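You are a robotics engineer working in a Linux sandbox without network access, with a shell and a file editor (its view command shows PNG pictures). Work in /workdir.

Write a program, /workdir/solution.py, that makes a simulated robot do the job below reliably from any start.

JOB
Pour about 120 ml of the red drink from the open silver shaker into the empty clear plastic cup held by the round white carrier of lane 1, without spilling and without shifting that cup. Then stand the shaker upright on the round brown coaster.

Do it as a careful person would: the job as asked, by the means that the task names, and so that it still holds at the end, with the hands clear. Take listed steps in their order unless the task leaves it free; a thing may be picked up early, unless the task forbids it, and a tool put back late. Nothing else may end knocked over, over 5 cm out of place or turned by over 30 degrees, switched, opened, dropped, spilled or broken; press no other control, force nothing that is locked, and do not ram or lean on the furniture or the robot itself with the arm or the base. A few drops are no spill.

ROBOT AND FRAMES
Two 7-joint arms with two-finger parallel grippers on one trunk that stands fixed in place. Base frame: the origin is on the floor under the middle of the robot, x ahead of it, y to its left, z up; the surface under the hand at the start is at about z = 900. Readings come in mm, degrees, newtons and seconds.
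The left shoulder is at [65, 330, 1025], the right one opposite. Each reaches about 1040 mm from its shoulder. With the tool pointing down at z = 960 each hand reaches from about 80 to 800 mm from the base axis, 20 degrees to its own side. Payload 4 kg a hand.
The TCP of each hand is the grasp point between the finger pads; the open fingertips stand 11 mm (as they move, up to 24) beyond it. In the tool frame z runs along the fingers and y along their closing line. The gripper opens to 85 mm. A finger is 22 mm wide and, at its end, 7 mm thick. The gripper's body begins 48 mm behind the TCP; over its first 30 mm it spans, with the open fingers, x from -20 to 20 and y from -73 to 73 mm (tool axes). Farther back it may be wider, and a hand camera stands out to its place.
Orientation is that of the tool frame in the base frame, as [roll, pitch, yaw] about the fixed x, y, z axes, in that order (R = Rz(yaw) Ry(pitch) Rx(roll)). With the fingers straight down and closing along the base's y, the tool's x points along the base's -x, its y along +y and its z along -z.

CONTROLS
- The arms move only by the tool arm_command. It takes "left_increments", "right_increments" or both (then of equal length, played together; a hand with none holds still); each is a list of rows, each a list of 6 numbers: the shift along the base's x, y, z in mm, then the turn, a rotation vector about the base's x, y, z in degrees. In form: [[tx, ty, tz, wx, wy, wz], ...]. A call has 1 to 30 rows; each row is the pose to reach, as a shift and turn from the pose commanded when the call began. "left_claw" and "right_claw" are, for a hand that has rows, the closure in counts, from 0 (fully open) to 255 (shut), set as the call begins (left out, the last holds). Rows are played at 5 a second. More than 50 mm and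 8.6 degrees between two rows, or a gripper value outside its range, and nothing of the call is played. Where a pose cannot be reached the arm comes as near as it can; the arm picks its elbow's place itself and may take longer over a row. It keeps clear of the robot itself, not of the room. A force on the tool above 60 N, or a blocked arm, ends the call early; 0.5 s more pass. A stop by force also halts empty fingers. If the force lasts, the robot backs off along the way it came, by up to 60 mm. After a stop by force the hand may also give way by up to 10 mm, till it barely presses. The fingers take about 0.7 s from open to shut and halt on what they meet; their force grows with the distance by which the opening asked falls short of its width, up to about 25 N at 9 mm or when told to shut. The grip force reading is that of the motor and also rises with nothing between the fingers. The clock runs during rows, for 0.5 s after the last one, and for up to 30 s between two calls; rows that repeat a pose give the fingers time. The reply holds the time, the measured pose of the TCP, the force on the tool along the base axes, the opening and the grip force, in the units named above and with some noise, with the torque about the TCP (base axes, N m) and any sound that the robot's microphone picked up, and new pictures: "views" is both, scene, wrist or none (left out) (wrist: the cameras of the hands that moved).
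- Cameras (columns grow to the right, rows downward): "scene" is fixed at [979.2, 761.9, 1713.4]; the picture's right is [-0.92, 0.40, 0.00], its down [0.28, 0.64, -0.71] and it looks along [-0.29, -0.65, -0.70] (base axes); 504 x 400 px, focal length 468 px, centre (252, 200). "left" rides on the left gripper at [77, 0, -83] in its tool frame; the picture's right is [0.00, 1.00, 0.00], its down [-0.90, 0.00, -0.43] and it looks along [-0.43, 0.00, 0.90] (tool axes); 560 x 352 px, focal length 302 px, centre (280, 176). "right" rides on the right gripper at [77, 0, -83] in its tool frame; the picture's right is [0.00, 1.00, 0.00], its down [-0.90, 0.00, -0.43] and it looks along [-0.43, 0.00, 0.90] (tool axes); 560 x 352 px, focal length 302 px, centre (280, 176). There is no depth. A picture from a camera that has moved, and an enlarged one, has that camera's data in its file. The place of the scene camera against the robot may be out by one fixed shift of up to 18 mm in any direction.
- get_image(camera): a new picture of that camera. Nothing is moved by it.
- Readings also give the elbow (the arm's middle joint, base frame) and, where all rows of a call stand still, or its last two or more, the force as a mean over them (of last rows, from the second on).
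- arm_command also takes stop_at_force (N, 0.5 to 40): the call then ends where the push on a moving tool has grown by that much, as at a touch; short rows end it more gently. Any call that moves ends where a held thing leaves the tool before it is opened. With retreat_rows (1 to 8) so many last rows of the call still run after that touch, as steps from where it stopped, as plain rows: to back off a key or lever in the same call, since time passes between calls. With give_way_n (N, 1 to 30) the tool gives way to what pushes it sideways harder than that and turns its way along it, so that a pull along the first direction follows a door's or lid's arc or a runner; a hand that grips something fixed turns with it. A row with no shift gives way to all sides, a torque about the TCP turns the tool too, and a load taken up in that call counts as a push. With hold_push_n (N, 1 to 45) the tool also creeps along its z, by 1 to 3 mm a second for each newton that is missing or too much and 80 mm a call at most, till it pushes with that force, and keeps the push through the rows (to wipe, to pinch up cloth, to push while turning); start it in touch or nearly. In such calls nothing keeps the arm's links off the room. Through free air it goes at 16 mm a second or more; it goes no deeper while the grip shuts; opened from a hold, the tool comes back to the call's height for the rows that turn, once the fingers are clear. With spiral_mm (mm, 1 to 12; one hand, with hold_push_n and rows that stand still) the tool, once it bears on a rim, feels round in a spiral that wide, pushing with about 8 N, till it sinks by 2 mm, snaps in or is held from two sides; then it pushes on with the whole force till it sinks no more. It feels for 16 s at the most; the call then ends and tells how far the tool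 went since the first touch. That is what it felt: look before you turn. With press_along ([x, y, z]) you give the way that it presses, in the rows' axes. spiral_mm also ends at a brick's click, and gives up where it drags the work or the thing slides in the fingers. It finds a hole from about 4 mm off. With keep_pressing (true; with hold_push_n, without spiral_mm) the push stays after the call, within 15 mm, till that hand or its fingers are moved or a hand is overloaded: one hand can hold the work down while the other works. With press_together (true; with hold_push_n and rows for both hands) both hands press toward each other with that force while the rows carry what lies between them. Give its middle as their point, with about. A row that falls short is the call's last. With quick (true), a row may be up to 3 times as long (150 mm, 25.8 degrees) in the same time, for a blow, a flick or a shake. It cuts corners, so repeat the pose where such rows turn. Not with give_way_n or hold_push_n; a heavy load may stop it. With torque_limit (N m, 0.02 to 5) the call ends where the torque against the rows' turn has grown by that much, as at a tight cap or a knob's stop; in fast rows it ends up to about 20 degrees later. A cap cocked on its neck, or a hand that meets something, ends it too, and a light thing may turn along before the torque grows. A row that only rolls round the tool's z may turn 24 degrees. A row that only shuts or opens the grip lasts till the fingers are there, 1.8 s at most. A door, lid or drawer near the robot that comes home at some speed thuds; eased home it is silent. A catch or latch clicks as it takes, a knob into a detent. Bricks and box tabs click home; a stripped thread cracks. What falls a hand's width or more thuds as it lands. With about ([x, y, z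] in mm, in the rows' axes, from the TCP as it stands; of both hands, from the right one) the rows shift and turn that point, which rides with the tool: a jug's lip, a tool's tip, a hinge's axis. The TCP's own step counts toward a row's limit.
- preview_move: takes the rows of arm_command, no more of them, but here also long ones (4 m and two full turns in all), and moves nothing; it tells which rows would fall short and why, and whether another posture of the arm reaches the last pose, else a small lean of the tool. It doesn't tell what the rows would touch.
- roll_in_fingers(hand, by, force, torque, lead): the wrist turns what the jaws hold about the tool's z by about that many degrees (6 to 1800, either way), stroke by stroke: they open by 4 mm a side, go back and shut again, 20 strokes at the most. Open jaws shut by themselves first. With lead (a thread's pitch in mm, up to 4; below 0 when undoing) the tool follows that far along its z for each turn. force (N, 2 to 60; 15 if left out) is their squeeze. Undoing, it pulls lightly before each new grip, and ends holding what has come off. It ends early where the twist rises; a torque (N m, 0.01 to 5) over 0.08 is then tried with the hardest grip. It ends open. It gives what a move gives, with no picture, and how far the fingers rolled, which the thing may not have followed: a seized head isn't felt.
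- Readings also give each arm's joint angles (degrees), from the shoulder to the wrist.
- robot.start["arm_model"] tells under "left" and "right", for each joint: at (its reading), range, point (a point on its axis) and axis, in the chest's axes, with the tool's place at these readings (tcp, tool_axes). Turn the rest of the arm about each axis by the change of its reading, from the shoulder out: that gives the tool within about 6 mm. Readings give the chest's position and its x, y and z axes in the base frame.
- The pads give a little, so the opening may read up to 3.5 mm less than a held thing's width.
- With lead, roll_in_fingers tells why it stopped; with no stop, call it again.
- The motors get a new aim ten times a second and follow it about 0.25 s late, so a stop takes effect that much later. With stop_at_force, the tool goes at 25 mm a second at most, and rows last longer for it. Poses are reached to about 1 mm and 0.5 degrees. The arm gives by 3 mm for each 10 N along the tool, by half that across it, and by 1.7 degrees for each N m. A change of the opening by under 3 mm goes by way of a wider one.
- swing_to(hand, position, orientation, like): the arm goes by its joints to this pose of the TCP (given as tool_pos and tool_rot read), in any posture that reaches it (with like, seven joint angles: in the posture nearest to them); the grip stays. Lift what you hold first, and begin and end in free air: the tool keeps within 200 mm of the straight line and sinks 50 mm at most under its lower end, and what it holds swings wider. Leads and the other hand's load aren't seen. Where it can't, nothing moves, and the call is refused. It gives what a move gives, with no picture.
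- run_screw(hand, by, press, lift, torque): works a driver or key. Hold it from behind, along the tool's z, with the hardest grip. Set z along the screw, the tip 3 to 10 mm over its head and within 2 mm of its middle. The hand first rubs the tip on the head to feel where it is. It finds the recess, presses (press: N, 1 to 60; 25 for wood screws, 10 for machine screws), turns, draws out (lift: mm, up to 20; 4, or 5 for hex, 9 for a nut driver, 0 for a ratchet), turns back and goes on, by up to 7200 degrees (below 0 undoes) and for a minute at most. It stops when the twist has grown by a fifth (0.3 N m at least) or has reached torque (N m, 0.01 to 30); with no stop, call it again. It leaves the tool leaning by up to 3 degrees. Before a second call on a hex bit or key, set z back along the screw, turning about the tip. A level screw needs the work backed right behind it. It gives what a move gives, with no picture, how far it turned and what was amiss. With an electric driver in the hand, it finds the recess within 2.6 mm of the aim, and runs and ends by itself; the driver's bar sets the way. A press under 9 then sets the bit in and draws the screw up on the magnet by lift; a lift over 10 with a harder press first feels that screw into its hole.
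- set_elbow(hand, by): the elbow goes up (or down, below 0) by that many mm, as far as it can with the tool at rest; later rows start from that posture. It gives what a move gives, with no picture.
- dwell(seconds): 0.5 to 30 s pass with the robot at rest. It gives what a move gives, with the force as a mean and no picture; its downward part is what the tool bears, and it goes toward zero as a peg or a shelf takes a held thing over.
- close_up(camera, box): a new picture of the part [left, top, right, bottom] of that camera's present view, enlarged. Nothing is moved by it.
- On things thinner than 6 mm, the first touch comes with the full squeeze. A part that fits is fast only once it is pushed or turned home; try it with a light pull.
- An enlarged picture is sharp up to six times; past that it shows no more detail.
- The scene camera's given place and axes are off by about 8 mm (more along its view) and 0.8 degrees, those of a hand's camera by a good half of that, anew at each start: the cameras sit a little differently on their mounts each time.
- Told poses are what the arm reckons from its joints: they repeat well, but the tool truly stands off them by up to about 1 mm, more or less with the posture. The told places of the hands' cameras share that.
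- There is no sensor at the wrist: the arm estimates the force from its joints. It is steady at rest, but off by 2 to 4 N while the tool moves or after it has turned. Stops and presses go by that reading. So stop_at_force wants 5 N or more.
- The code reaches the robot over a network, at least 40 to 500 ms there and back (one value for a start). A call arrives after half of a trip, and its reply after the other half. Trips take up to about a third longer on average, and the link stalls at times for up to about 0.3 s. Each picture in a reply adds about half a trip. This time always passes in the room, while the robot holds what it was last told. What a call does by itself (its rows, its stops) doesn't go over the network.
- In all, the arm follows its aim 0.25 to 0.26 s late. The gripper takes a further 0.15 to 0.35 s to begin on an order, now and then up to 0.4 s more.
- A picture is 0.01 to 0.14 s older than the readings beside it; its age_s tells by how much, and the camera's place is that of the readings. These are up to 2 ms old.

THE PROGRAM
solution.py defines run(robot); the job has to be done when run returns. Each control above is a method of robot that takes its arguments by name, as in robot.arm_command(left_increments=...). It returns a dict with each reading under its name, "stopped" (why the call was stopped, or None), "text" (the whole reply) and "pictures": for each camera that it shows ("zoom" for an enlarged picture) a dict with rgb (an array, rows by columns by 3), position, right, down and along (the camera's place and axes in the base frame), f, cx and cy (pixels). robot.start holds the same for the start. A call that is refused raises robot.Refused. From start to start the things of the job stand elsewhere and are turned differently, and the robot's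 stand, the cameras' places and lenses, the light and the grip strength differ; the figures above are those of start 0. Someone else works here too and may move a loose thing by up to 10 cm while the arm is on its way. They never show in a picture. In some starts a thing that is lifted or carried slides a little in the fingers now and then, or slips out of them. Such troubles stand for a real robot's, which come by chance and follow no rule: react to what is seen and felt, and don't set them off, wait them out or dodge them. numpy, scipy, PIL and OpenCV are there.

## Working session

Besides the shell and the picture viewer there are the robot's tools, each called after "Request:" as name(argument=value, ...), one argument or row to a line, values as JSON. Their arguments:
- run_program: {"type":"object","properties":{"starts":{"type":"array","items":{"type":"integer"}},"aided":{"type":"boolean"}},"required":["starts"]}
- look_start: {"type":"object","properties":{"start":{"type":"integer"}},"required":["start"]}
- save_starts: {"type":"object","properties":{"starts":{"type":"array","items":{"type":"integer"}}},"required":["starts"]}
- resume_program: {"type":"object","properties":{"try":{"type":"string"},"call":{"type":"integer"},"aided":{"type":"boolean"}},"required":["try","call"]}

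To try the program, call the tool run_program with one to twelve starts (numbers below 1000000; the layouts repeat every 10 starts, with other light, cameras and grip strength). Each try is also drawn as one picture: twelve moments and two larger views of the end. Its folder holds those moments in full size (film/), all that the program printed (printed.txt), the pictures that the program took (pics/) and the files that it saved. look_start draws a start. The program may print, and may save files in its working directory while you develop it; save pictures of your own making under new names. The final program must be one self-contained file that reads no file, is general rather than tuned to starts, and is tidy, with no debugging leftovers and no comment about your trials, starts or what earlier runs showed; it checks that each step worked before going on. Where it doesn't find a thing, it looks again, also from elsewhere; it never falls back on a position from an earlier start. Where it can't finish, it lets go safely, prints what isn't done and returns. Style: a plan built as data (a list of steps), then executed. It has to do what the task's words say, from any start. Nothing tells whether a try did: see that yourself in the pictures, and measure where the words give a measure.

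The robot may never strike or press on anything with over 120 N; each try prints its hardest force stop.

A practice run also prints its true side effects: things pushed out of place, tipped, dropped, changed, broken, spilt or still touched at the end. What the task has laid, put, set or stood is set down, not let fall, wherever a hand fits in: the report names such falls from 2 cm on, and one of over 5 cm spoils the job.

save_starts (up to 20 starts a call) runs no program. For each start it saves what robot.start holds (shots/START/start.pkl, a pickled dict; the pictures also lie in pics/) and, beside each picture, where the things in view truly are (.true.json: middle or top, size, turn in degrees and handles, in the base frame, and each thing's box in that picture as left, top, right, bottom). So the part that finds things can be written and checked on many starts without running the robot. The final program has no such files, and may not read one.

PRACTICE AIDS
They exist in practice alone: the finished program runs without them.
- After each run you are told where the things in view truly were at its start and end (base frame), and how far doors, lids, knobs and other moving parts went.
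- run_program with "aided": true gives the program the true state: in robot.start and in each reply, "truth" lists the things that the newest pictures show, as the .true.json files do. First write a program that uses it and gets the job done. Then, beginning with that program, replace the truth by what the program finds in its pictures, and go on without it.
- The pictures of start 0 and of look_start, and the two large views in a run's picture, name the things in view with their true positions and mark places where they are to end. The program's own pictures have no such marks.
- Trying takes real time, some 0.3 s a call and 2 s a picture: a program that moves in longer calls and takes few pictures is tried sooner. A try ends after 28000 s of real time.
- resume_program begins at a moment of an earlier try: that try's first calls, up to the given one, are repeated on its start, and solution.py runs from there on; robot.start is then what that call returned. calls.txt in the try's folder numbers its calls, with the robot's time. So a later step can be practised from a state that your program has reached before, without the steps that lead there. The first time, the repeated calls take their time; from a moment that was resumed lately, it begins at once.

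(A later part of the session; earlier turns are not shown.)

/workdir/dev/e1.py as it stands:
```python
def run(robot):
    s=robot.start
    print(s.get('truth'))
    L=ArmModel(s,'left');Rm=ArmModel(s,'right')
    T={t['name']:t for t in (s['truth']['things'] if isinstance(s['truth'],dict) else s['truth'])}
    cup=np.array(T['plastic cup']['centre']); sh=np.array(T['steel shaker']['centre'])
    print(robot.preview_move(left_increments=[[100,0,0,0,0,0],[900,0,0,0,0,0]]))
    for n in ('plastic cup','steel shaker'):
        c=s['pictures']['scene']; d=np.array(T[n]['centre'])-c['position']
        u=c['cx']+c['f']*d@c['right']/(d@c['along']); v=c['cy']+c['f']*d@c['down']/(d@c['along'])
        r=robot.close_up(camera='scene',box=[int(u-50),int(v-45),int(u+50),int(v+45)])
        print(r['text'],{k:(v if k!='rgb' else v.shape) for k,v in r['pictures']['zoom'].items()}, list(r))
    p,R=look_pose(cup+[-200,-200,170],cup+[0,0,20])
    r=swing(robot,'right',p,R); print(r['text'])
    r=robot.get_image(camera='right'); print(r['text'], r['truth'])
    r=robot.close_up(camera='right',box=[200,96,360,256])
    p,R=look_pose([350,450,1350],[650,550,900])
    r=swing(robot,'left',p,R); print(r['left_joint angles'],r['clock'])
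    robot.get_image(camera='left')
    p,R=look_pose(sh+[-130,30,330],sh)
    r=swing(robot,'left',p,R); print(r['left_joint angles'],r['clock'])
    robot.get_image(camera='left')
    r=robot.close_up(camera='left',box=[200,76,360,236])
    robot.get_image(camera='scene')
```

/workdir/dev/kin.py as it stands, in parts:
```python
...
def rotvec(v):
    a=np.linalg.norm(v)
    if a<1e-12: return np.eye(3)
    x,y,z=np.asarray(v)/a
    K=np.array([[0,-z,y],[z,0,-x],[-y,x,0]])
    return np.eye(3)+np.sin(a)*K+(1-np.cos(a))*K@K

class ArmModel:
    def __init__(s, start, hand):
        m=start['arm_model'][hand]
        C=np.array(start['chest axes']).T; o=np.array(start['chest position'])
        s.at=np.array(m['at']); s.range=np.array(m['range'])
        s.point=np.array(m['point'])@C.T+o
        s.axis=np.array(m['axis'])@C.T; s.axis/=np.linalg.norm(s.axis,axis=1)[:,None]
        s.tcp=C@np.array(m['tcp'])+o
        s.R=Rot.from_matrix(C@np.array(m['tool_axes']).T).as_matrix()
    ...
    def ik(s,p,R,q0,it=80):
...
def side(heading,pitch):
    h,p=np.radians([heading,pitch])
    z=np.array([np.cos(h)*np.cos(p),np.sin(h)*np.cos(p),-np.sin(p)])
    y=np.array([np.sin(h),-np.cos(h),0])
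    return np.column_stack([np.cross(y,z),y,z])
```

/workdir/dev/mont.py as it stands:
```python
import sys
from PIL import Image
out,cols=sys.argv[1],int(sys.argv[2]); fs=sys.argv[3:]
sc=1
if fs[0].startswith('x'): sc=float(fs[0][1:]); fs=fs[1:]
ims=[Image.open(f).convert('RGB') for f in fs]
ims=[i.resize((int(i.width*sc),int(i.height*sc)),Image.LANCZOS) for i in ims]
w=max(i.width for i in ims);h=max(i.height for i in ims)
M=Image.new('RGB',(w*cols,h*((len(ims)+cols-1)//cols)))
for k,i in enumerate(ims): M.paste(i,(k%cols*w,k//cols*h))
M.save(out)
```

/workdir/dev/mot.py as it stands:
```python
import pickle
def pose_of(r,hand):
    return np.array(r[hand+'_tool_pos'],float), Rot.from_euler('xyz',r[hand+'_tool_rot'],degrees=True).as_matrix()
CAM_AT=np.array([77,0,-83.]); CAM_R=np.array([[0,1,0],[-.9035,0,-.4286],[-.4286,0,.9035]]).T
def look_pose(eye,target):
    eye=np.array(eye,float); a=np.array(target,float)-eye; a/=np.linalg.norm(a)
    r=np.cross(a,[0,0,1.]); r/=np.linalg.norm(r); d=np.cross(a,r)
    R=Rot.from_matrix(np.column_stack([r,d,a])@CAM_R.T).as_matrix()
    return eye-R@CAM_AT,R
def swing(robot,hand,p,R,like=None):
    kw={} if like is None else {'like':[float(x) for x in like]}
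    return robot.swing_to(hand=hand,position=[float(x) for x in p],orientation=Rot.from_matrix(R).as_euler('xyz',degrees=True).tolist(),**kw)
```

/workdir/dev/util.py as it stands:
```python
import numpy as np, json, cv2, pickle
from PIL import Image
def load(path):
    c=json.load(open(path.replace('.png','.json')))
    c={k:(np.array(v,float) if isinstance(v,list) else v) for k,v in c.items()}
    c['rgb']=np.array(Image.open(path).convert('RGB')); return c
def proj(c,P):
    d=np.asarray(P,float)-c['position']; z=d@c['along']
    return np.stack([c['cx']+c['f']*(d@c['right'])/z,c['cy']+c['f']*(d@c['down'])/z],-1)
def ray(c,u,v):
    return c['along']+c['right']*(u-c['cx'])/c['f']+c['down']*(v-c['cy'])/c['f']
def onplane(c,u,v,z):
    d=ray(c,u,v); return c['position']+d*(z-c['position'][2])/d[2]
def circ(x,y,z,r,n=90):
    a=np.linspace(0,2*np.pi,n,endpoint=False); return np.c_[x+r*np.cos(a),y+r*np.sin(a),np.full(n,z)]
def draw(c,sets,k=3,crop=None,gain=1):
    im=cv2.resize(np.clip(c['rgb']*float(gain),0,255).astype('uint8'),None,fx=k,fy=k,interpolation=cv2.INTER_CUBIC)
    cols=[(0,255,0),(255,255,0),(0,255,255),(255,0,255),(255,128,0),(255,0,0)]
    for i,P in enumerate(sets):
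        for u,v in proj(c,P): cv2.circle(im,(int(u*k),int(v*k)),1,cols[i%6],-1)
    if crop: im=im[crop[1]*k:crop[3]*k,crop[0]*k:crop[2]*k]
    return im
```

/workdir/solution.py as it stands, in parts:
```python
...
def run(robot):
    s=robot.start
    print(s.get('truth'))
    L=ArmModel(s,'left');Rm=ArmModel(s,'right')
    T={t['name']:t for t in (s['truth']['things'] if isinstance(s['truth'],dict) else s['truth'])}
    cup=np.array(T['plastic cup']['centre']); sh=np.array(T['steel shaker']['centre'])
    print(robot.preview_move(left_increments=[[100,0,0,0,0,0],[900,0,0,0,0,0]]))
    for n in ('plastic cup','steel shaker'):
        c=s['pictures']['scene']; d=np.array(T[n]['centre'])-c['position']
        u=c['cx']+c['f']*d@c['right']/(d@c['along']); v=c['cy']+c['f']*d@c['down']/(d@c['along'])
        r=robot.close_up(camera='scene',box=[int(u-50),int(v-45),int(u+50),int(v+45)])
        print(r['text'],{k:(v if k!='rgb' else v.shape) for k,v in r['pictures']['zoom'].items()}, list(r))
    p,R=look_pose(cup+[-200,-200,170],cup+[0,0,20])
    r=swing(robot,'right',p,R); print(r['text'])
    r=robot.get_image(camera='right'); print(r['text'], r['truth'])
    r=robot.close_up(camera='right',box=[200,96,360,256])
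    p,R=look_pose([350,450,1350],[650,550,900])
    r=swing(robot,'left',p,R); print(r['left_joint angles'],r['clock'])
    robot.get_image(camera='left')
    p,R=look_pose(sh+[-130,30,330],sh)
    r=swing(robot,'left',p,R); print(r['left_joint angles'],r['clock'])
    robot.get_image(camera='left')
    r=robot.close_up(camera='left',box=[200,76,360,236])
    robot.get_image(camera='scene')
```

View /workdir/pics/a3.png

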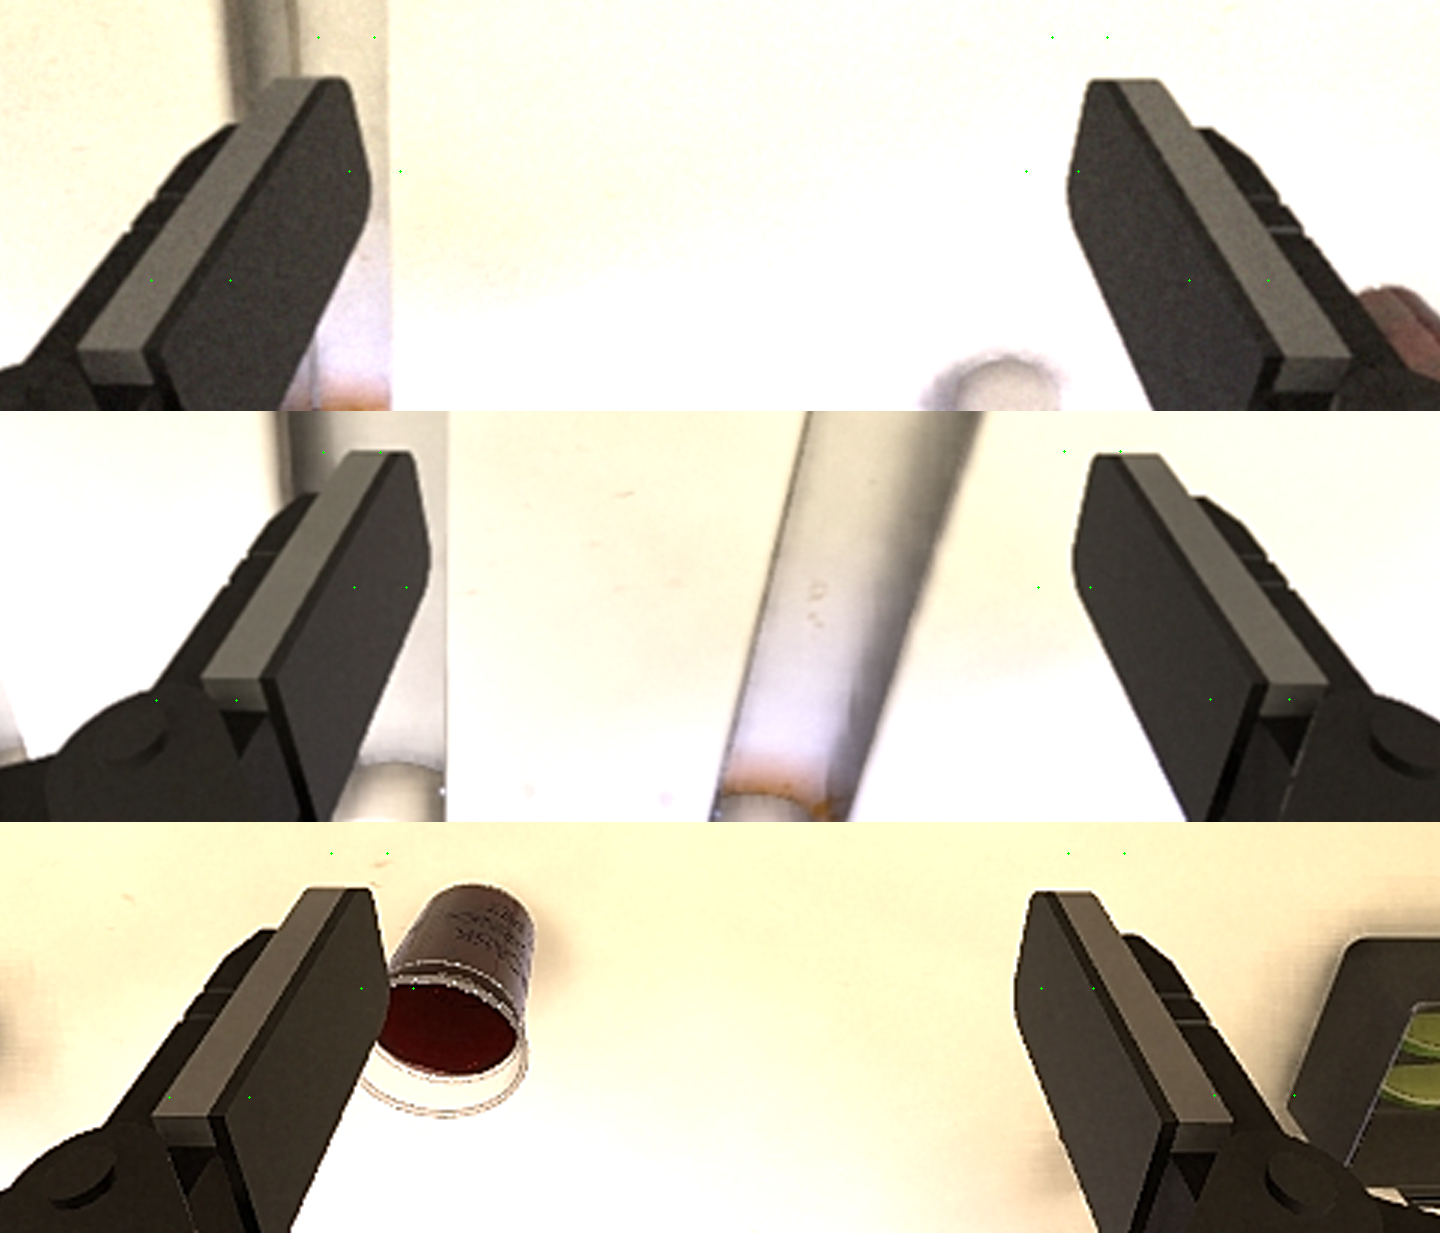

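```bash
cd /workdir/dev && cat > fing.py <<'EOF'
from util import *
from scipy.optimize import least_squares
from scipy.spatial.transform import Rotation as Rot
from scipy.ndimage import map_coordinates
CAM_AT=np.array([77,0,-83.]); a_=np.arcsin(.430)
CAM_R=np.array([[0,1,0],[-np.cos(a_),0,-np.sin(a_)],[-np.sin(a_),0,np.cos(a_)]]).T
def samp(im,uv): return map_coordinates(im,[uv[...,1]-.5,uv[...,0]-.5],order=1,mode='nearest')
def edges(g):
    zt,yo,yi,zr,xt,xb,zt2=g
    # start, end, direction to brighter side
    E=[((xt,44.5,zt),(xt,48.5,zt),(0,0,1),4),((xt,yo,zt-2),(xt,yo,zt-7),(0,1,0),4),((xt,yo,-8),(xt,yo,-24),(0,-1,0),6),
       ((xt,yi,6),(xt,yi,-24),(0,1,0),10),((xt,45,zr),(xt,48.5,zr),(0,0,1),4),((7,42.6,zt2),(-5,42.6,zt2),(0,0,1),6),((xb,42.6,3),(xb,42.6,-8),(-1,0,0),6)]
    P=[];T=[];B=[]
    for sg in (1,-1):
        m=np.array([1,sg,1])
        for a,b,d,n in E:
            a=np.array(a)*m;b=np.array(b)*m
            P.append(np.linspace(a,b,n));T.append(np.tile((b-a)/np.linalg.norm(b-a),(n,1)));B.append(np.tile(np.array(d)*m,(n,1)))
    return np.vstack(P),np.vstack(T),np.vstack(B)
def pr(P,x):
    q=((P-CAM_AT)@CAM_R-x[:3])@Rot.from_rotvec(x[3:],degrees=True).as_matrix()
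    return q[...,:2]/q[...,2:]*301.9+[280,176]
def normals(P,T,B,x):
    uv=pr(P,x);t=pr(P+.1*T,x)-uv;n=np.c_[t[:,1],-t[:,0]];n/=np.linalg.norm(n,axis=1)[:,None]
    n*=np.sign(((pr(P+.1*B,x)-uv)*n).sum(1))[:,None]; return uv,n
def find(im,uv,n,w):
    o=np.arange(-w,w+.01,.125); f=lambda s:samp(im,uv[:,None]+n[:,None]*(o+s)[None,:,None])
    r=f(.7)-f(-.7); k=r.argmax(1); return uv+n*o[k][:,None]
if __name__=='__main__':
    g=np.array([10,50,44,-27,11,-11,10.])
    ims=[];X=[]
    for i in range(20):
        s=pickle.load(open(f'../shots/{i}/start.pkl','rb'))
        for h in ('left','right'):
            im=cv2.GaussianBlur(s['pictures'][h]['rgb'].astype('float32').mean(2),(0,0),.7); ims.append(im)
            P,T,B=edges(g);uv,n=normals(P,T,B,np.zeros(6))
            G=np.stack(np.meshgrid(np.arange(-10,10.1,.7),np.arange(-10,10.1,.7),np.arange(-14,14.1,1.4)),-1).reshape(-1,1,3)
            q=(P-CAM_AT)@CAM_R-G; U=q[...,:2]/q[...,2:]*301.9+[280,176]
            L=np.log(im+5); sc=np.clip(samp(L,U+2*n)-samp(L,U-2*n),-.3,.3).mean(1)
            X.append(np.r_[G[sc.argmax(),0],0,0,0])
    X=np.array(X)
    for w in (4,2.5,2):
        P,T,B=edges(g); obs=[]
        for im,x in zip(ims,X):
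            uv,n=normals(P,T,B,x); obs.append((find(im,uv,n,w),n))
        def res(v):
            P=edges(v[:7])[0]; XX=v[7:].reshape(-1,6)
            return np.concatenate([((pr(P,x)-o)*n).sum(1)/.4 for x,(o,n) in zip(XX,obs)]+[(XX/[4,4,5,.3,.3,.3]).ravel()])
        r=least_squares(res,np.r_[g,X.ravel()],loss='soft_l1',max_nfev=15); g=r.x[:7];X=r.x[7:].reshape(-1,6)
        print(g.round(2),np.median(np.abs(r.fun))*.4)
    np.set_printoptions(precision=2,suppress=True)
    print(X.mean(0),X.std(0),np.abs(X).max(0)); print(X[12:14]); 
    print(np.median(r.fun[:40*80].reshape(40,80),0)*.4)
EOF
python3 fing.py
```

```text
[  2.8   48.15  43.21 -31.59  15.16  -7.9    7.95] 0.24938839678036218
[  7.11  48.51  43.47 -27.23  13.11  -9.48  11.67] 0.2441452717713926
[ 12.43  48.83  43.77 -21.94   9.23 -12.97  16.46] 0.2090753396864391
[ 0.11  0.72  4.98  0.24 -0.05  0.03] [2.72 2.75 5.12 0.58 0.25 0.33] [ 6.81  7.17 15.02  1.22  0.68  0.81]
[[-5.51  1.89  7.12  0.7  -0.21  0.23]
 [ 0.21  5.96 -0.78  0.43 -0.16  0.46]]
[-0.03 -0.02 -0.02  0.67  0.13  0.15  0.19  0.17  0.16  0.16  0.08  0.06
 -0.01 -0.13 -0.33 -0.19  0.03 -0.05  0.01  0.03  0.05  0.09  0.06  0.24
 -0.1  -0.09 -0.09  0.04  0.11  0.07  0.08  0.09  0.07  0.06  0.06  0.08
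  0.   -0.05 -0.02 -0.04  0.02 -0.07 -0.05  0.58  0.07  0.16  0.21  0.08
  0.15  0.17  0.1  -0.05 -0.03 -0.07 -0.3  -0.1  -0.09 -0.   -0.06  0.03
  0.03  0.05  0.1   0.18 -0.15 -0.16 -0.21  0.29  0.08  0.11  0.17  0.1
  0.07  0.04  0.06  0.04 -0.04 -0.05 -0.02 -0.1 ]
```

```bash
cd /workdir/dev && sed -i 's/g=np.array(\[10,50,44,-27,11,-11,10.\])/g=np.array([7.5,48.8,43.8,-27.4,11.1,-11.1,11.])/; s/(xt,48.5,zt)/(xt,47.8,zt)/; s/(xt,48.5,zr)/(xt,48,zr)/; s/+\[(XX\/\[4,4,5,.3,.3,.3\]).ravel()\]/+[(XX\/[3,3,5,.3,.3,.3]).ravel(),[30*(v[4]+v[5]),30*(v[6]-11)]]/; s/max_nfev=15/max_nfev=30,x_scale="jac"/' fing.py && python3 fing.py
```

```text
[  7.84  49.21  44.11 -26.31  10.85 -10.85  11.01] 0.13052249730920454
[  7.77  49.18  44.09 -26.34  10.86 -10.86  11.  ] 0.12820457917737443
[  7.86  49.23  44.13 -26.28  10.83 -10.83  11.  ] 0.1275748758738375
[ 0.14  1.04 -0.86  0.19 -0.06  0.03] [2.82 2.45 5.07 0.25 0.24 0.32] [ 6.83  6.54 10.91  0.67  0.76  0.79]
[[-5.78  1.16  1.89  0.11 -0.11  0.21]
 [ 0.19  5.45 -6.18 -0.01 -0.15  0.45]]
[ 0.11 -0.05 -0.04 -0.05  0.15  0.25  0.14  0.24  0.14  0.1   0.13  0.12
  0.08  0.09 -0.11 -0.11  0.02 -0.01  0.    0.01 -0.    0.01  0.04  0.12
  0.01  0.01  0.01  0.04  0.13  0.02  0.    0.   -0.04 -0.08  0.02  0.05
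 -0.01  0.01 -0.01 -0.05  0.13 -0.01  0.   -0.    0.14  0.13  0.16  0.24
  0.13  0.14  0.12  0.11  0.03 -0.   -0.02 -0.1  -0.06 -0.01 -0.01 -0.
  0.03  0.03  0.07  0.06  0.    0.   -0.   -0.    0.13 -0.   -0.   -0.01
 -0.1  -0.04 -0.01  0.01 -0.   -0.   -0.   -0.03]
```

```bash
cd /workdir/dev && python3 -c "
import json,glob
for i in range(10):
    d={}
    for f in glob.glob(f'../shots/{i}/pics/*.true.json')+glob.glob(f'../shots/{i+10}/pics/*.true.json'):
        for t in json.load(open(f))['things']:
            if 'key' not in t['name']: d[t['name']]=t['centre'][:2]
    print(i,d)
"
cat >> mot.py <<'EOF'
class Hand:
    def __init__(s,robot,hand):
        s.robot=robot;s.hand=hand;s.model=ArmModel(robot.start,hand) if 'arm_model' in robot.start else None; s.last=robot.start; s.p,s.R=pose_of(robot.start,hand)
    def swing(s,p,R,like=None):
        s.last=swing(s.robot,s.hand,p,R,like); s.p,s.R=np.array(p,float),R; s.rep('swing')
    def rep(s,w):
        r=s.last;h=s.hand;p,R=pose_of(r,h)
        print(w,r['clock'],r['stopped'],(p-s.p).round(1),np.degrees(Rot.from_matrix(R@s.R.T).as_rotvec()).round(2),np.round(r[h+'_joint angles']),r[h+'_contact_force'],r[h+'_opening'],r[h+'_grasp_force'])
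    def rows(s,poses,**kw):
        rows=[np.r_[p-s.p,np.degrees(Rot.from_matrix(R@s.R.T).as_rotvec())].tolist() for p,R in poses]
        s.last=s.robot.arm_command(**{s.hand+'_increments':rows},**kw); s.p,s.R=poses[-1]; s.rep('rows'); return s.last
    def line(s,p,R,v=100,w=20,**kw):
        p=np.array(p,float);rv=Rot.from_matrix(R@s.R.T).as_rotvec()
        n=int(min(30,max(3,np.ceil(5*np.linalg.norm(p-s.p)/v),np.ceil(5*np.degrees(np.linalg.norm(rv))/w))))
        t=(1-np.cos(np.pi*np.arange(1,n+1)/n))/2
        return s.rows([(s.p+k*(p-s.p),rotvec(k*rv)@s.R) for k in t],**kw)
def zoom(robot,name,c,P,w):
    d=np.array(P)-c['position'];z=d@c['along'];H,W=c['rgb'].shape[:2]
    u=c['cx']+c['f']*d@c['right']/z; v=c['cy']+c['f']*d@c['down']/z; b=w*c['f']/z; a=b*W/H
    return robot.close_up(camera=name,box=[int(max(0,u-a)),int(max(0,v-b)),int(min(W,u+a)),int(min(H,v+b))])
def truth(r,n):
    return next((t for t in r['truth'] if t['name']==n),None)
EOF
cat > e2.py <<'EOF'
def run(robot):
    np.set_printoptions(suppress=True)
    s=robot.start
    L=Hand(robot,'left');Rh=Hand(robot,'right')
    cup,sh,co=[np.array(truth(s,n)['centre']) for n in ('plastic cup','steel shaker','coaster')]
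    for off in ([-150,-30,300],[-230,-20,150],[-120,-200,130]):
        p,R=look_pose(cup+off,cup+[0,0,30])
        q,e=Rh.model.ik(p,R,[0,50,0,90,0,-40,90]); print(q.round(),e)
        Rh.swing(p,R,q)
        cr=robot.get_image(camera='right')['pictures']['right']; zoom(robot,'right',cr,cup,70)
    p,R=look_pose(sh+[-15,0,280],sh); L.swing(p,R)
    c=robot.get_image(camera='left')['pictures']['left']; zoom(robot,'left',c,sh+[0,0,79],55)
    h=-40;al=10
    R=side(h,al); g=np.r_[sh[:2],965]; pre=g-110*R[:,2]
    q,e=L.model.ik(pre+[0,0,120],R,[0,40,0,100,0,-50,0]); print(q.round(),e)
    L.swing(pre+[0,0,120],R,q)
    robot.get_image(camera='left')
    L.line(pre,R,views='wrist')
    L.line(g,R,v=60,views='wrist')
    r=L.rows([(g,R)]*2,left_claw=255,views='both'); print(truth(r,'steel shaker'))
    zoom(robot,'scene',s['pictures']['scene'],g-60*R[:,2]+[0,0,30],130)
    r=L.line(g+[0,0,25],R,v=30,views='wrist'); print(truth(r,'steel shaker'))
    r=robot.dwell(seconds=1); print(r['text'])
    hp=np.degrees(np.arctan2(cup[1]-330,cup[0]-60))+8
    R0=side(hp,al); d=R0[:,1]; ax=np.cross([0,0,1],d)
    def pour(th):
        Q=rotvec(ax*np.radians(th)); w=np.radians(th+4.7)
        z=max(900+25+158.5*np.cos(w),978+10+24/np.tan(max(w,1)))
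        back=max(14,38+10/np.cos(min(w,1))-(z-978)*np.tan(min(w,1.5)))
        lip=np.r_[cup[:2],z]-d*back
        return lip-Q@(43*d+[0,0,93]),Q@R0
    r=L.line(*pour(0),views='wrist'); print(truth(r,'steel shaker'))
    r=L.rows([pour(t) for t in 50*(1-np.cos(np.pi*np.arange(1,26)/25))/2],views='both')
    th=50;on=None
    while th<88:
        r=zoom(robot,'right',cr,cup+[0,0,50],110)
        im=r['pictures']['zoom']['rgb'].astype(int)[200:]
        red=((im[...,0]>1.8*im[...,1]+8)&(im[...,0]>1.5*im[...,2]+5)).sum()
        t=truth(r,'steel shaker');print(th,red,t['centre'],t['tilt'])
        if on is None and red>300: on=th
        if on and th>=on+14: break
        th+=1.5 if on is None else 1
        L.rows([pour(th-.5),pour(th)])
    r=L.rows([pour(t) for t in th*(1+np.cos(np.pi*np.arange(1,26)/25))/2])
    zoom(robot,'right',cr,cup,70)
    hc=np.degrees(np.arctan2(co[1]-330,co[0]-60)); R=side(hc,al)
    L.line(np.r_[co[:2],990],R)
    r=L.line(np.r_[co[:2],967],R,v=15,stop_at_force=6,views='wrist');print(r['text'])
    L.p,L.R=pose_of(r,'left')
    L.rows([(L.p,L.R)]*2,left_claw=0)
    L.line(L.p-110*R[:,2],R,v=60)
    L.line(L.p+[0,0,150],R)
    p,R=look_pose(co+[-15,0,360],co); L.swing(p,R)
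    c=robot.get_image(camera='left')['pictures']['left']; zoom(robot,'left',c,co+[0,0,160],55)
EOF
cat kin.py mot.py e2.py > ../solution.py
```

```text
0 {'steel shaker': [775.0, 391.0], 'plastic cup': [940.0, -74.0], 'coaster': [1067.0, 258.0]}
1 {'steel shaker': [587.0, 188.0], 'plastic cup': [940.0, -124.0], 'coaster': [730.0, 179.0], 'cup of red drink': [525.0, 457.0]}
2 {'steel shaker': [697.0, 113.0], 'plastic cup': [940.0, -124.0], 'coaster': [874.0, 91.0], 'cup of red drink': [525.0, 442.0]}
3 {'steel shaker': [492.0, 303.0], 'plastic cup': [940.0, -124.0], 'coaster': [739.0, 269.0]}
4 {'steel shaker': [581.0, 158.0], 'plastic cup': [940.0, -124.0], 'coaster': [718.0, 84.0], 'cup of red drink': [525.0, 463.0]}
5 {'steel shaker': [625.0, 271.0], 'plastic cup': [940.0, -124.0], 'coaster': [425.0, 222.0], 'cup of red drink': [409.0, 555.0]}
6 {'steel shaker': [612.0, 184.0], 'plastic cup': [940.0, -74.0], 'coaster': [813.0, 157.0]}
7 {'steel shaker': [573.0, 375.0], 'plastic cup': [940.0, -124.0], 'coaster': [888.0, 223.0]}
8 {'steel shaker': [689.0, 297.0], 'plastic cup': [990.0, -74.0], 'coaster': [819.0, 362.0]}
9 {'steel shaker': [576.0, 326.0], 'plastic cup': [990.0, -124.0], 'coaster': [760.0, 135.0], 'cup of red drink': [538.0, 555.0]}
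```

Request:
run_program(
  starts=[6],
  aided=true,
)

```text
start 6: the program ran to its end; ended at 132 s after 83 calls; force stops 0; side effects: none; picture: runs/003_start6/film.png
truly, at the start (base frame, mm): steel shaker middle [612.0, 184.0, 979.0], turned -5.0 degrees; plastic cup middle [940.0, -74.0, 937.0], turned -28.0 degrees; coaster middle [813.0, 157.0, 903.0], turned -19.0 degrees; first lane key middle [245.0, -68.0, 904.0], slid to -0.0 (shut 0.0, open 3.0)
truly, at the end (base frame, mm): steel shaker middle [815.0, 156.0, 985.0], turned 15.0 degrees; plastic cup middle [940.0, -77.0, 937.0], turned -11.0 degrees; coaster middle [813.0, 157.0, 903.0], turned -19.0 degrees; first cup carrier middle [940.0, -74.0, 868.0], slid to 0.0 (shut 0.0, open 641.0)
truly, parts that move: first lane key slides from 0 (shut) to 3 (open) mm: -0 at the start, -0 to -0 on the way, -0 at the end; first cup carrier slides from 0 (shut) to 641 (open) mm: 0 at the start, 0 to 0 on the way, 0 at the end; second cup carrier slides from 0 (shut) to 609 (open) mm: 0 at the start, 0 to 0 on the way, 0 at the end; third cup carrier slides from 0 (shut) to 591 (open) mm: 0 at the start, 0 to 0 on the way, 0 at the end
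013.0] 74
rows 96.3 None [-0.2 -0.1  0. ] [-0.1   0.23  0.28] [ 42.  75.  55.  55. -24. -18.  44.] [-0.5, -0.7, -0.8] 71.2 31.4
75.5 70 [970.0, 22.0, 1015.0] 75
rows 97.9 None [-0.1 -0.6 -0.4] [-0.2   0.13  0.26] [ 42.  76.  56.  55. -24. -18.  45.] [-0.2, -1.0, -2.1] 71.2 31.0
76.5 78 [970.0, 21.0, 1015.0] 76
rows 99.5 None [0.3 0.2 0.5] [ 0.23  0.17 -0.12] [ 42.  75.  56.  55. -23. -18.  45.] [-1.7, -1.1, -2.0] 71.2 31.6
77.5 112 [970.0, 21.0, 1016.0] 77
rows 101.1 None [ 0.2 -0.4  0. ] [ 0.13  0.06 -0.16] [ 42.  76.  57.  55. -23. -18.  46.] [-1.7, -2.7, -1.8] 71.2 30.9
78.5 76 [970.0, 20.0, 1017.0] 78
rows 102.7 None [ 0.1 -0.6  0.1] [ 0.01 -0.24 -0.06] [ 43.  76.  58.  55. -24. -18.  46.] [-2.0, -2.0, -1.3] 71.2 31.1
79.5 86 [969.0, 20.0, 1018.0] 79
rows 104.2 None [ 0.2 -0.8 -0.2] [-0.05 -0.06 -0.07] [ 43.  76.  58.  55. -24. -18.  47.] [-2.6, -0.9, -0.8] 71.2 32.1
80.5 79 [970.0, 19.0, 1019.0] 80
rows 110.4 None [ 0.2  0.2 -0.5] [-0.14 -0.06  0.07] [ 22.  66.   3.  54. -11. -20.   7.] [-1.9, -1.7, -2.8] 71.2 31.1
rows 113.8 None [-0.2 -0.3 -0.5] [-0.02 -0.1   0.04] [ 12.  47.  -1. 102.  -0. -49.   1.] [-2.1, -0.7, -1.8] 71.2 30.6
rows 116.2 None [ 0.7 -0.5  3.1] [ 0.07 -0.43  0.02] [ 12.  49.  -1. 102.  -0. -52.   1.] [-0.4, 1.0, 2.7] 71.2 31.1
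clock: 116.2
left_tool_pos: [813.7, 156.5, 970.1]
left_tool_rot: [-179.0, -80.4, -13.9]
left_contact_force: [-0.4, 1.0, 2.7]
left_moment: [0.04, -0.02, -0.05]
left_opening: 71.2
left_grasp_force: 31.1
left_joint angles: [12.2, 49.4, -1.0, 102.3, -0.1, -52.1, 1.0]
left_elbow: [372.9, 268.0, 1298.9]
right_tool_pos: [863.9, -200.5, 992.8]
right_tool_rot: [1.4, -87.8, -122.3]
right_contact_force: [-6.6, 0.6, 1.0]
right_moment: [0.02, 0.41, -0.79]
right_opening: 85.2
right_grasp_force: 0.1
right_joint angles: [-31.8, 88.1, -71.6, 51.2, -30.4, 43.9, 111.3]
right_elbow: [412.0, -559.9, 1044.8]
left joints allow a turn about the tool's z of: [330.0, -320.0]
chest position: [-0.2, -0.0, 1025.0]
chest axes: [[1.0, 0.0, 0.0001], [0.0, 1.0, 0.0], [-0.0001, 0.0, 1.0]]
rows 118.8 None [ 0.  -0.1  0. ] [ 0.08 -0.02 -0.01] [ 12.  49.  -1. 102.  -0. -52.   1.] [0.4, 1.4, 0.6] 85.2 0.0
rows 121.5 None [-1.2  0.3 -4. ] [-0.07  0.53  0.05] [ 12.  41.  -2. 124.   0. -64.   1.] [0.7, 1.2, 1.8] 85.2 0.2
rows 123.9 None [-0.8  0.4 -3.7] [-0.07  0.53  0.05] [ 11.  20.  -2. 116.  -0. -36.   1.] [0.8, 0.6, 0.4] 85.2 0.1
swing 130.8 None [ 0.1  0.1 -0.1] [-0.18 -0.14  0.21] [ 19.  44.   7.  28.   2.  81. -15.] [0.5, 1.6, -0.8] 85.2 0.0
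```

```bash
cd /workdir && grep -v -E "^(left_|right_|chest|clock)" runs/003_start6/printed.txt | head -24 | cut -c1-170;  grep -E "^[0-9]" runs/003_start6/printed.txt | tr '\n' ';'; grep left_contact runs/003_start6/printed.txt; ls runs/003_start6/pics/*.png | xargs -n1 basename | tr '\n' ' '
```

```text
[ 49.  41.  58.  72. -60.  34.  32.] 0.10555909912416304
swing 6.6 None [-0.7 -0.   0.1] [-0.34 -0.06 -0.1 ] [ 47.  40.  55.  72. -56.  32.  29.] [-4.3, -3.4, 1.0] 85.2 0.1
[  4.  58. -37. 100. -20. -72.  38.] 0.036738389208621394
swing 13.5 None [ 0.1 -0.1 -0.6] [-0.18 -0.01  0.03] [  6.  56. -34. 100. -21. -71.  36.] [-5.4, 0.3, 0.8] 85.2 0.0
[ -29.  107. -122.   51.   43.   45.   75.] 0.21395939477163858
swing 21.1 None [-0.4 -0.  -0. ] [ 0.07  0.3  -0.23] [-32.  88. -72.  52. -31.  43. 111.] [-6.2, 1.6, 0.7] 85.2 0.1
swing 31.3 None [ 0.1  0.1 -0.4] [ 0.18 -0.06 -0.2 ] [ 48.  11.  33.  84.   2.  60. -17.] [-2.3, 0.6, 0.1] 85.2 0.1
[-32.  15.  -5. 135.  75. -69. -29.] 0.07869018363457814
swing 41.1 None [ 0.4 -0.   0.1] [-0.08 -0.07  0.1 ] [-31.  15.  -5. 135.  74. -69. -28.] [-3.0, -0.3, 0.6] 85.2 0.0
rows 43.5 None [-0.   0.1 -0.4] [-0.14 -0.14  0.1 ] [-30.  39.  -5. 141.  67. -78.   2.] [-3.4, 0.3, 1.2] 85.2 0.1
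rows 46.4 None [-0.2 -0.2 -0.4] [-0.06 -0.08  0.1 ] [-17.  44. -10. 130.  50. -71.   0.] [-1.8, -0.4, 1.6] 85.2 0.0
rows 48.6 None [-0.5  0.2 -0.2] [-0.08 -0.07  0.1 ] [-17.  44. -10. 130.  50. -71.   0.] [-2.8, 0.1, 1.8] 72.4 36.0
{'name': 'steel shaker', 'centre': [612.0, 184.0, 979.0], 'size': [87.0, 85.0, 158.0], 'yaw': -5.0, 'tilt': 0, 'foot_top_z': [900.0, 1058.0]}
rows 51.0 None [0.2 0.  0.2] [-0.1  -0.04  0.1 ] [-18.  40. -11. 130.  50. -68.  -4.] [-2.0, -0.2, -3.2] 72.4 35.6
{'name': 'steel shaker', 'centre': [612.0, 184.0, 1005.0], 'size': [87.0, 85.0, 158.0], 'yaw': -5.0, 'tilt': 0, 'foot_top_z': [925.0, 1084.0]}
rows 57.7 None [ 0.2 -0.5 -0.4] [-0.16 -0.16 -0.03] [ 22.  66.   3.  54. -11. -20.   7.] [-2.2, -0.3, -4.2] 71.2 31.7
{'name': 'steel shaker', 'centre': [965.0, 4.0, 1005.0], 'size': [87.0, 85.0, 158.0], 'yaw': 11.0, 'tilt': 1, 'foot_top_z': [925.0, 1084.0]}
rows 63.6 None [ 0.1  0.3 -0.5] [-0.22  0.18 -0.14] [ 36.  71.  38.  55. -20. -19.  32.] [-2.3, -1.5, -3.8] 71.2 32.1
50 0 [970.0, 23.0, 999.0] 49
rows 65.5 None [ 0.4  0.4 -0.8] [ 0.11  0.02 -0.16] [ 36.  71.  39.  55. -20. -20.  33.] [-0.6, -1.3, -2.8] 71.2 31.8
51.5 0 [971.0, 24.0, 997.0] 51
rows 67.2 None [ 0.1  0.1 -0.5] [ 0.14 -0.14 -0.2 ] [ 37.  72.  40.  55. -20. -20.  34.] [-0.7, -1.8, -3.9] 71.2 32.1
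53.0 0 [971.0, 24.0, 997.0] 53
rows 68.9 None [ 0.3  0.1 -0.6] [-0.   0.2 -0.1] [ 37.  72.  41.  55. -20. -20.  34.] [-1.2, -1.3, -3.3] 71.2 31.5
50 0 [970.0, 23.0, 999.0] 49;51.5 0 [971.0, 24.0, 997.0] 51;53.0 0 [971.0, 24.0, 997.0] 53;54.5 0 [971.0, 24.0, 995.0] 54;56.0 0 [971.0, 24.0, 994.0] 55;57.5 0 [971.0, 24.0, 994.0] 57;59.0 0 [971.0, 25.0, 996.0] 58;60.5 0 [971.0, 24.0, 998.0] 60;62.0 0 [971.0, 24.0, 999.0] 61;63.5 0 [970.0, 24.0, 1001.0] 63;65.0 1 [971.0, 25.0, 1003.0] 64;66.5 1961 [971.0, 24.0, 1004.0] 66;67.5 1444 [970.0, 24.0, 1005.0] 67;68.5 374 [970.0, 23.0, 1007.0] 68;69.5 253 [971.0, 23.0, 1007.0] 69;70.5 55 [971.0, 24.0, 1009.0] 70;71.5 70 [970.0, 23.0, 1010.0] 71;72.5 50 [970.0, 23.0, 1011.0] 72;73.5 93 [970.0, 22.0, 1012.0] 73;74.5 90 [971.0, 22.0, 1013.0] 74;75.5 70 [970.0, 22.0, 1015.0] 75;76.5 78 [970.0, 21.0, 1015.0] 76;77.5 112 [970.0, 21.0, 1016.0] 77;78.5 76 [970.0, 20.0, 1017.0] 78;79.5 86 [969.0, 20.0, 1018.0] 79;80.5 79 [970.0, 19.0, 1019.0] 80;left_contact_force: [-2.0, 0.3, -3.4]
left_contact_force: [-0.4, 1.0, 2.7]
000_left.png 000_right.png 000_scene.png 003_right.png 004_zoom.png 007_right.png 008_zoom.png 011_right.png 012_zoom.png 015_left.png 016_zoom.png 019_left.png 020_left.png 021_left.png 023_left.png 023_scene.png 024_zoom.png 025_left.png 027_left.png 029_left.png 029_scene.png 030_zoom.png 032_zoom.png 034_zoom.png 037_zoom.png 039_zoom.png 041_zoom.png 043_zoom.png 046_zoom.png 048_zoom.png 050_zoom.png 053_zoom.png 055_zoom.png 057_zoom.png 060_zoom.png 062_zoom.png 064_zoom.png 066_zoom.png 069_zoom.png 071_zoom.png 073_zoom.png 076_zoom.png 078_zoom.png 080_zoom.png 082_zoom.png 085_zoom.png 087_zoom.png 090_zoom.png 092_left.png 099_left.png 100_zoom.png 
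```

View /workdir/runs/003_start6/film.png

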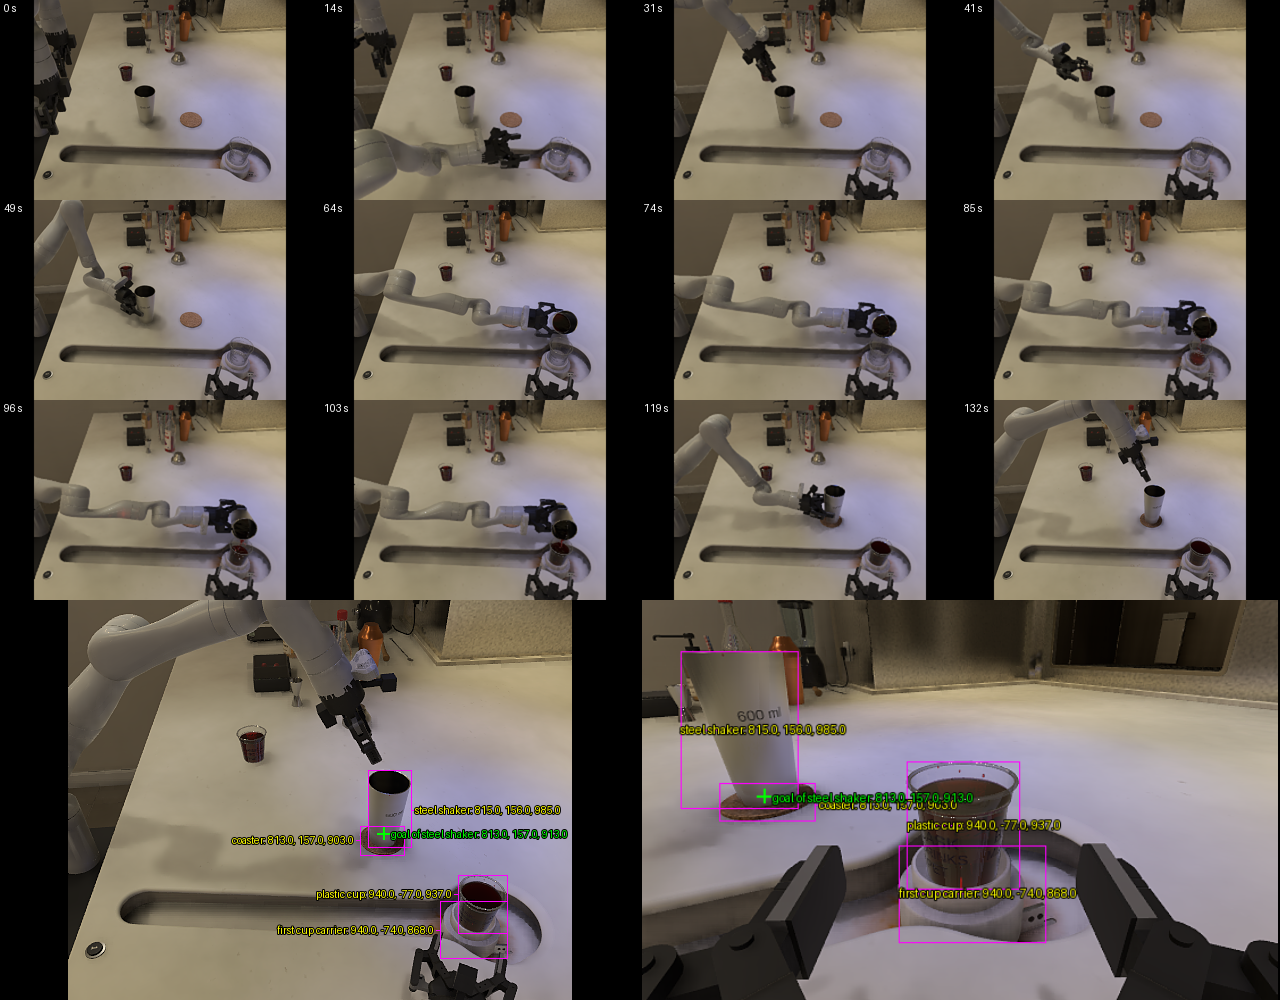

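```bash
cd /workdir/runs/003_start6/pics && python3 ../../../dev/mont.py /workdir/pics/a4.png 3 012_zoom.png 030_zoom.png 048_zoom.png 057_zoom.png 066_zoom.png 080_zoom.png 024_zoom.png 016_zoom.png 100_zoom.png 020_left.png 025_left.png 029_left.png
```

```text
(no output)
```

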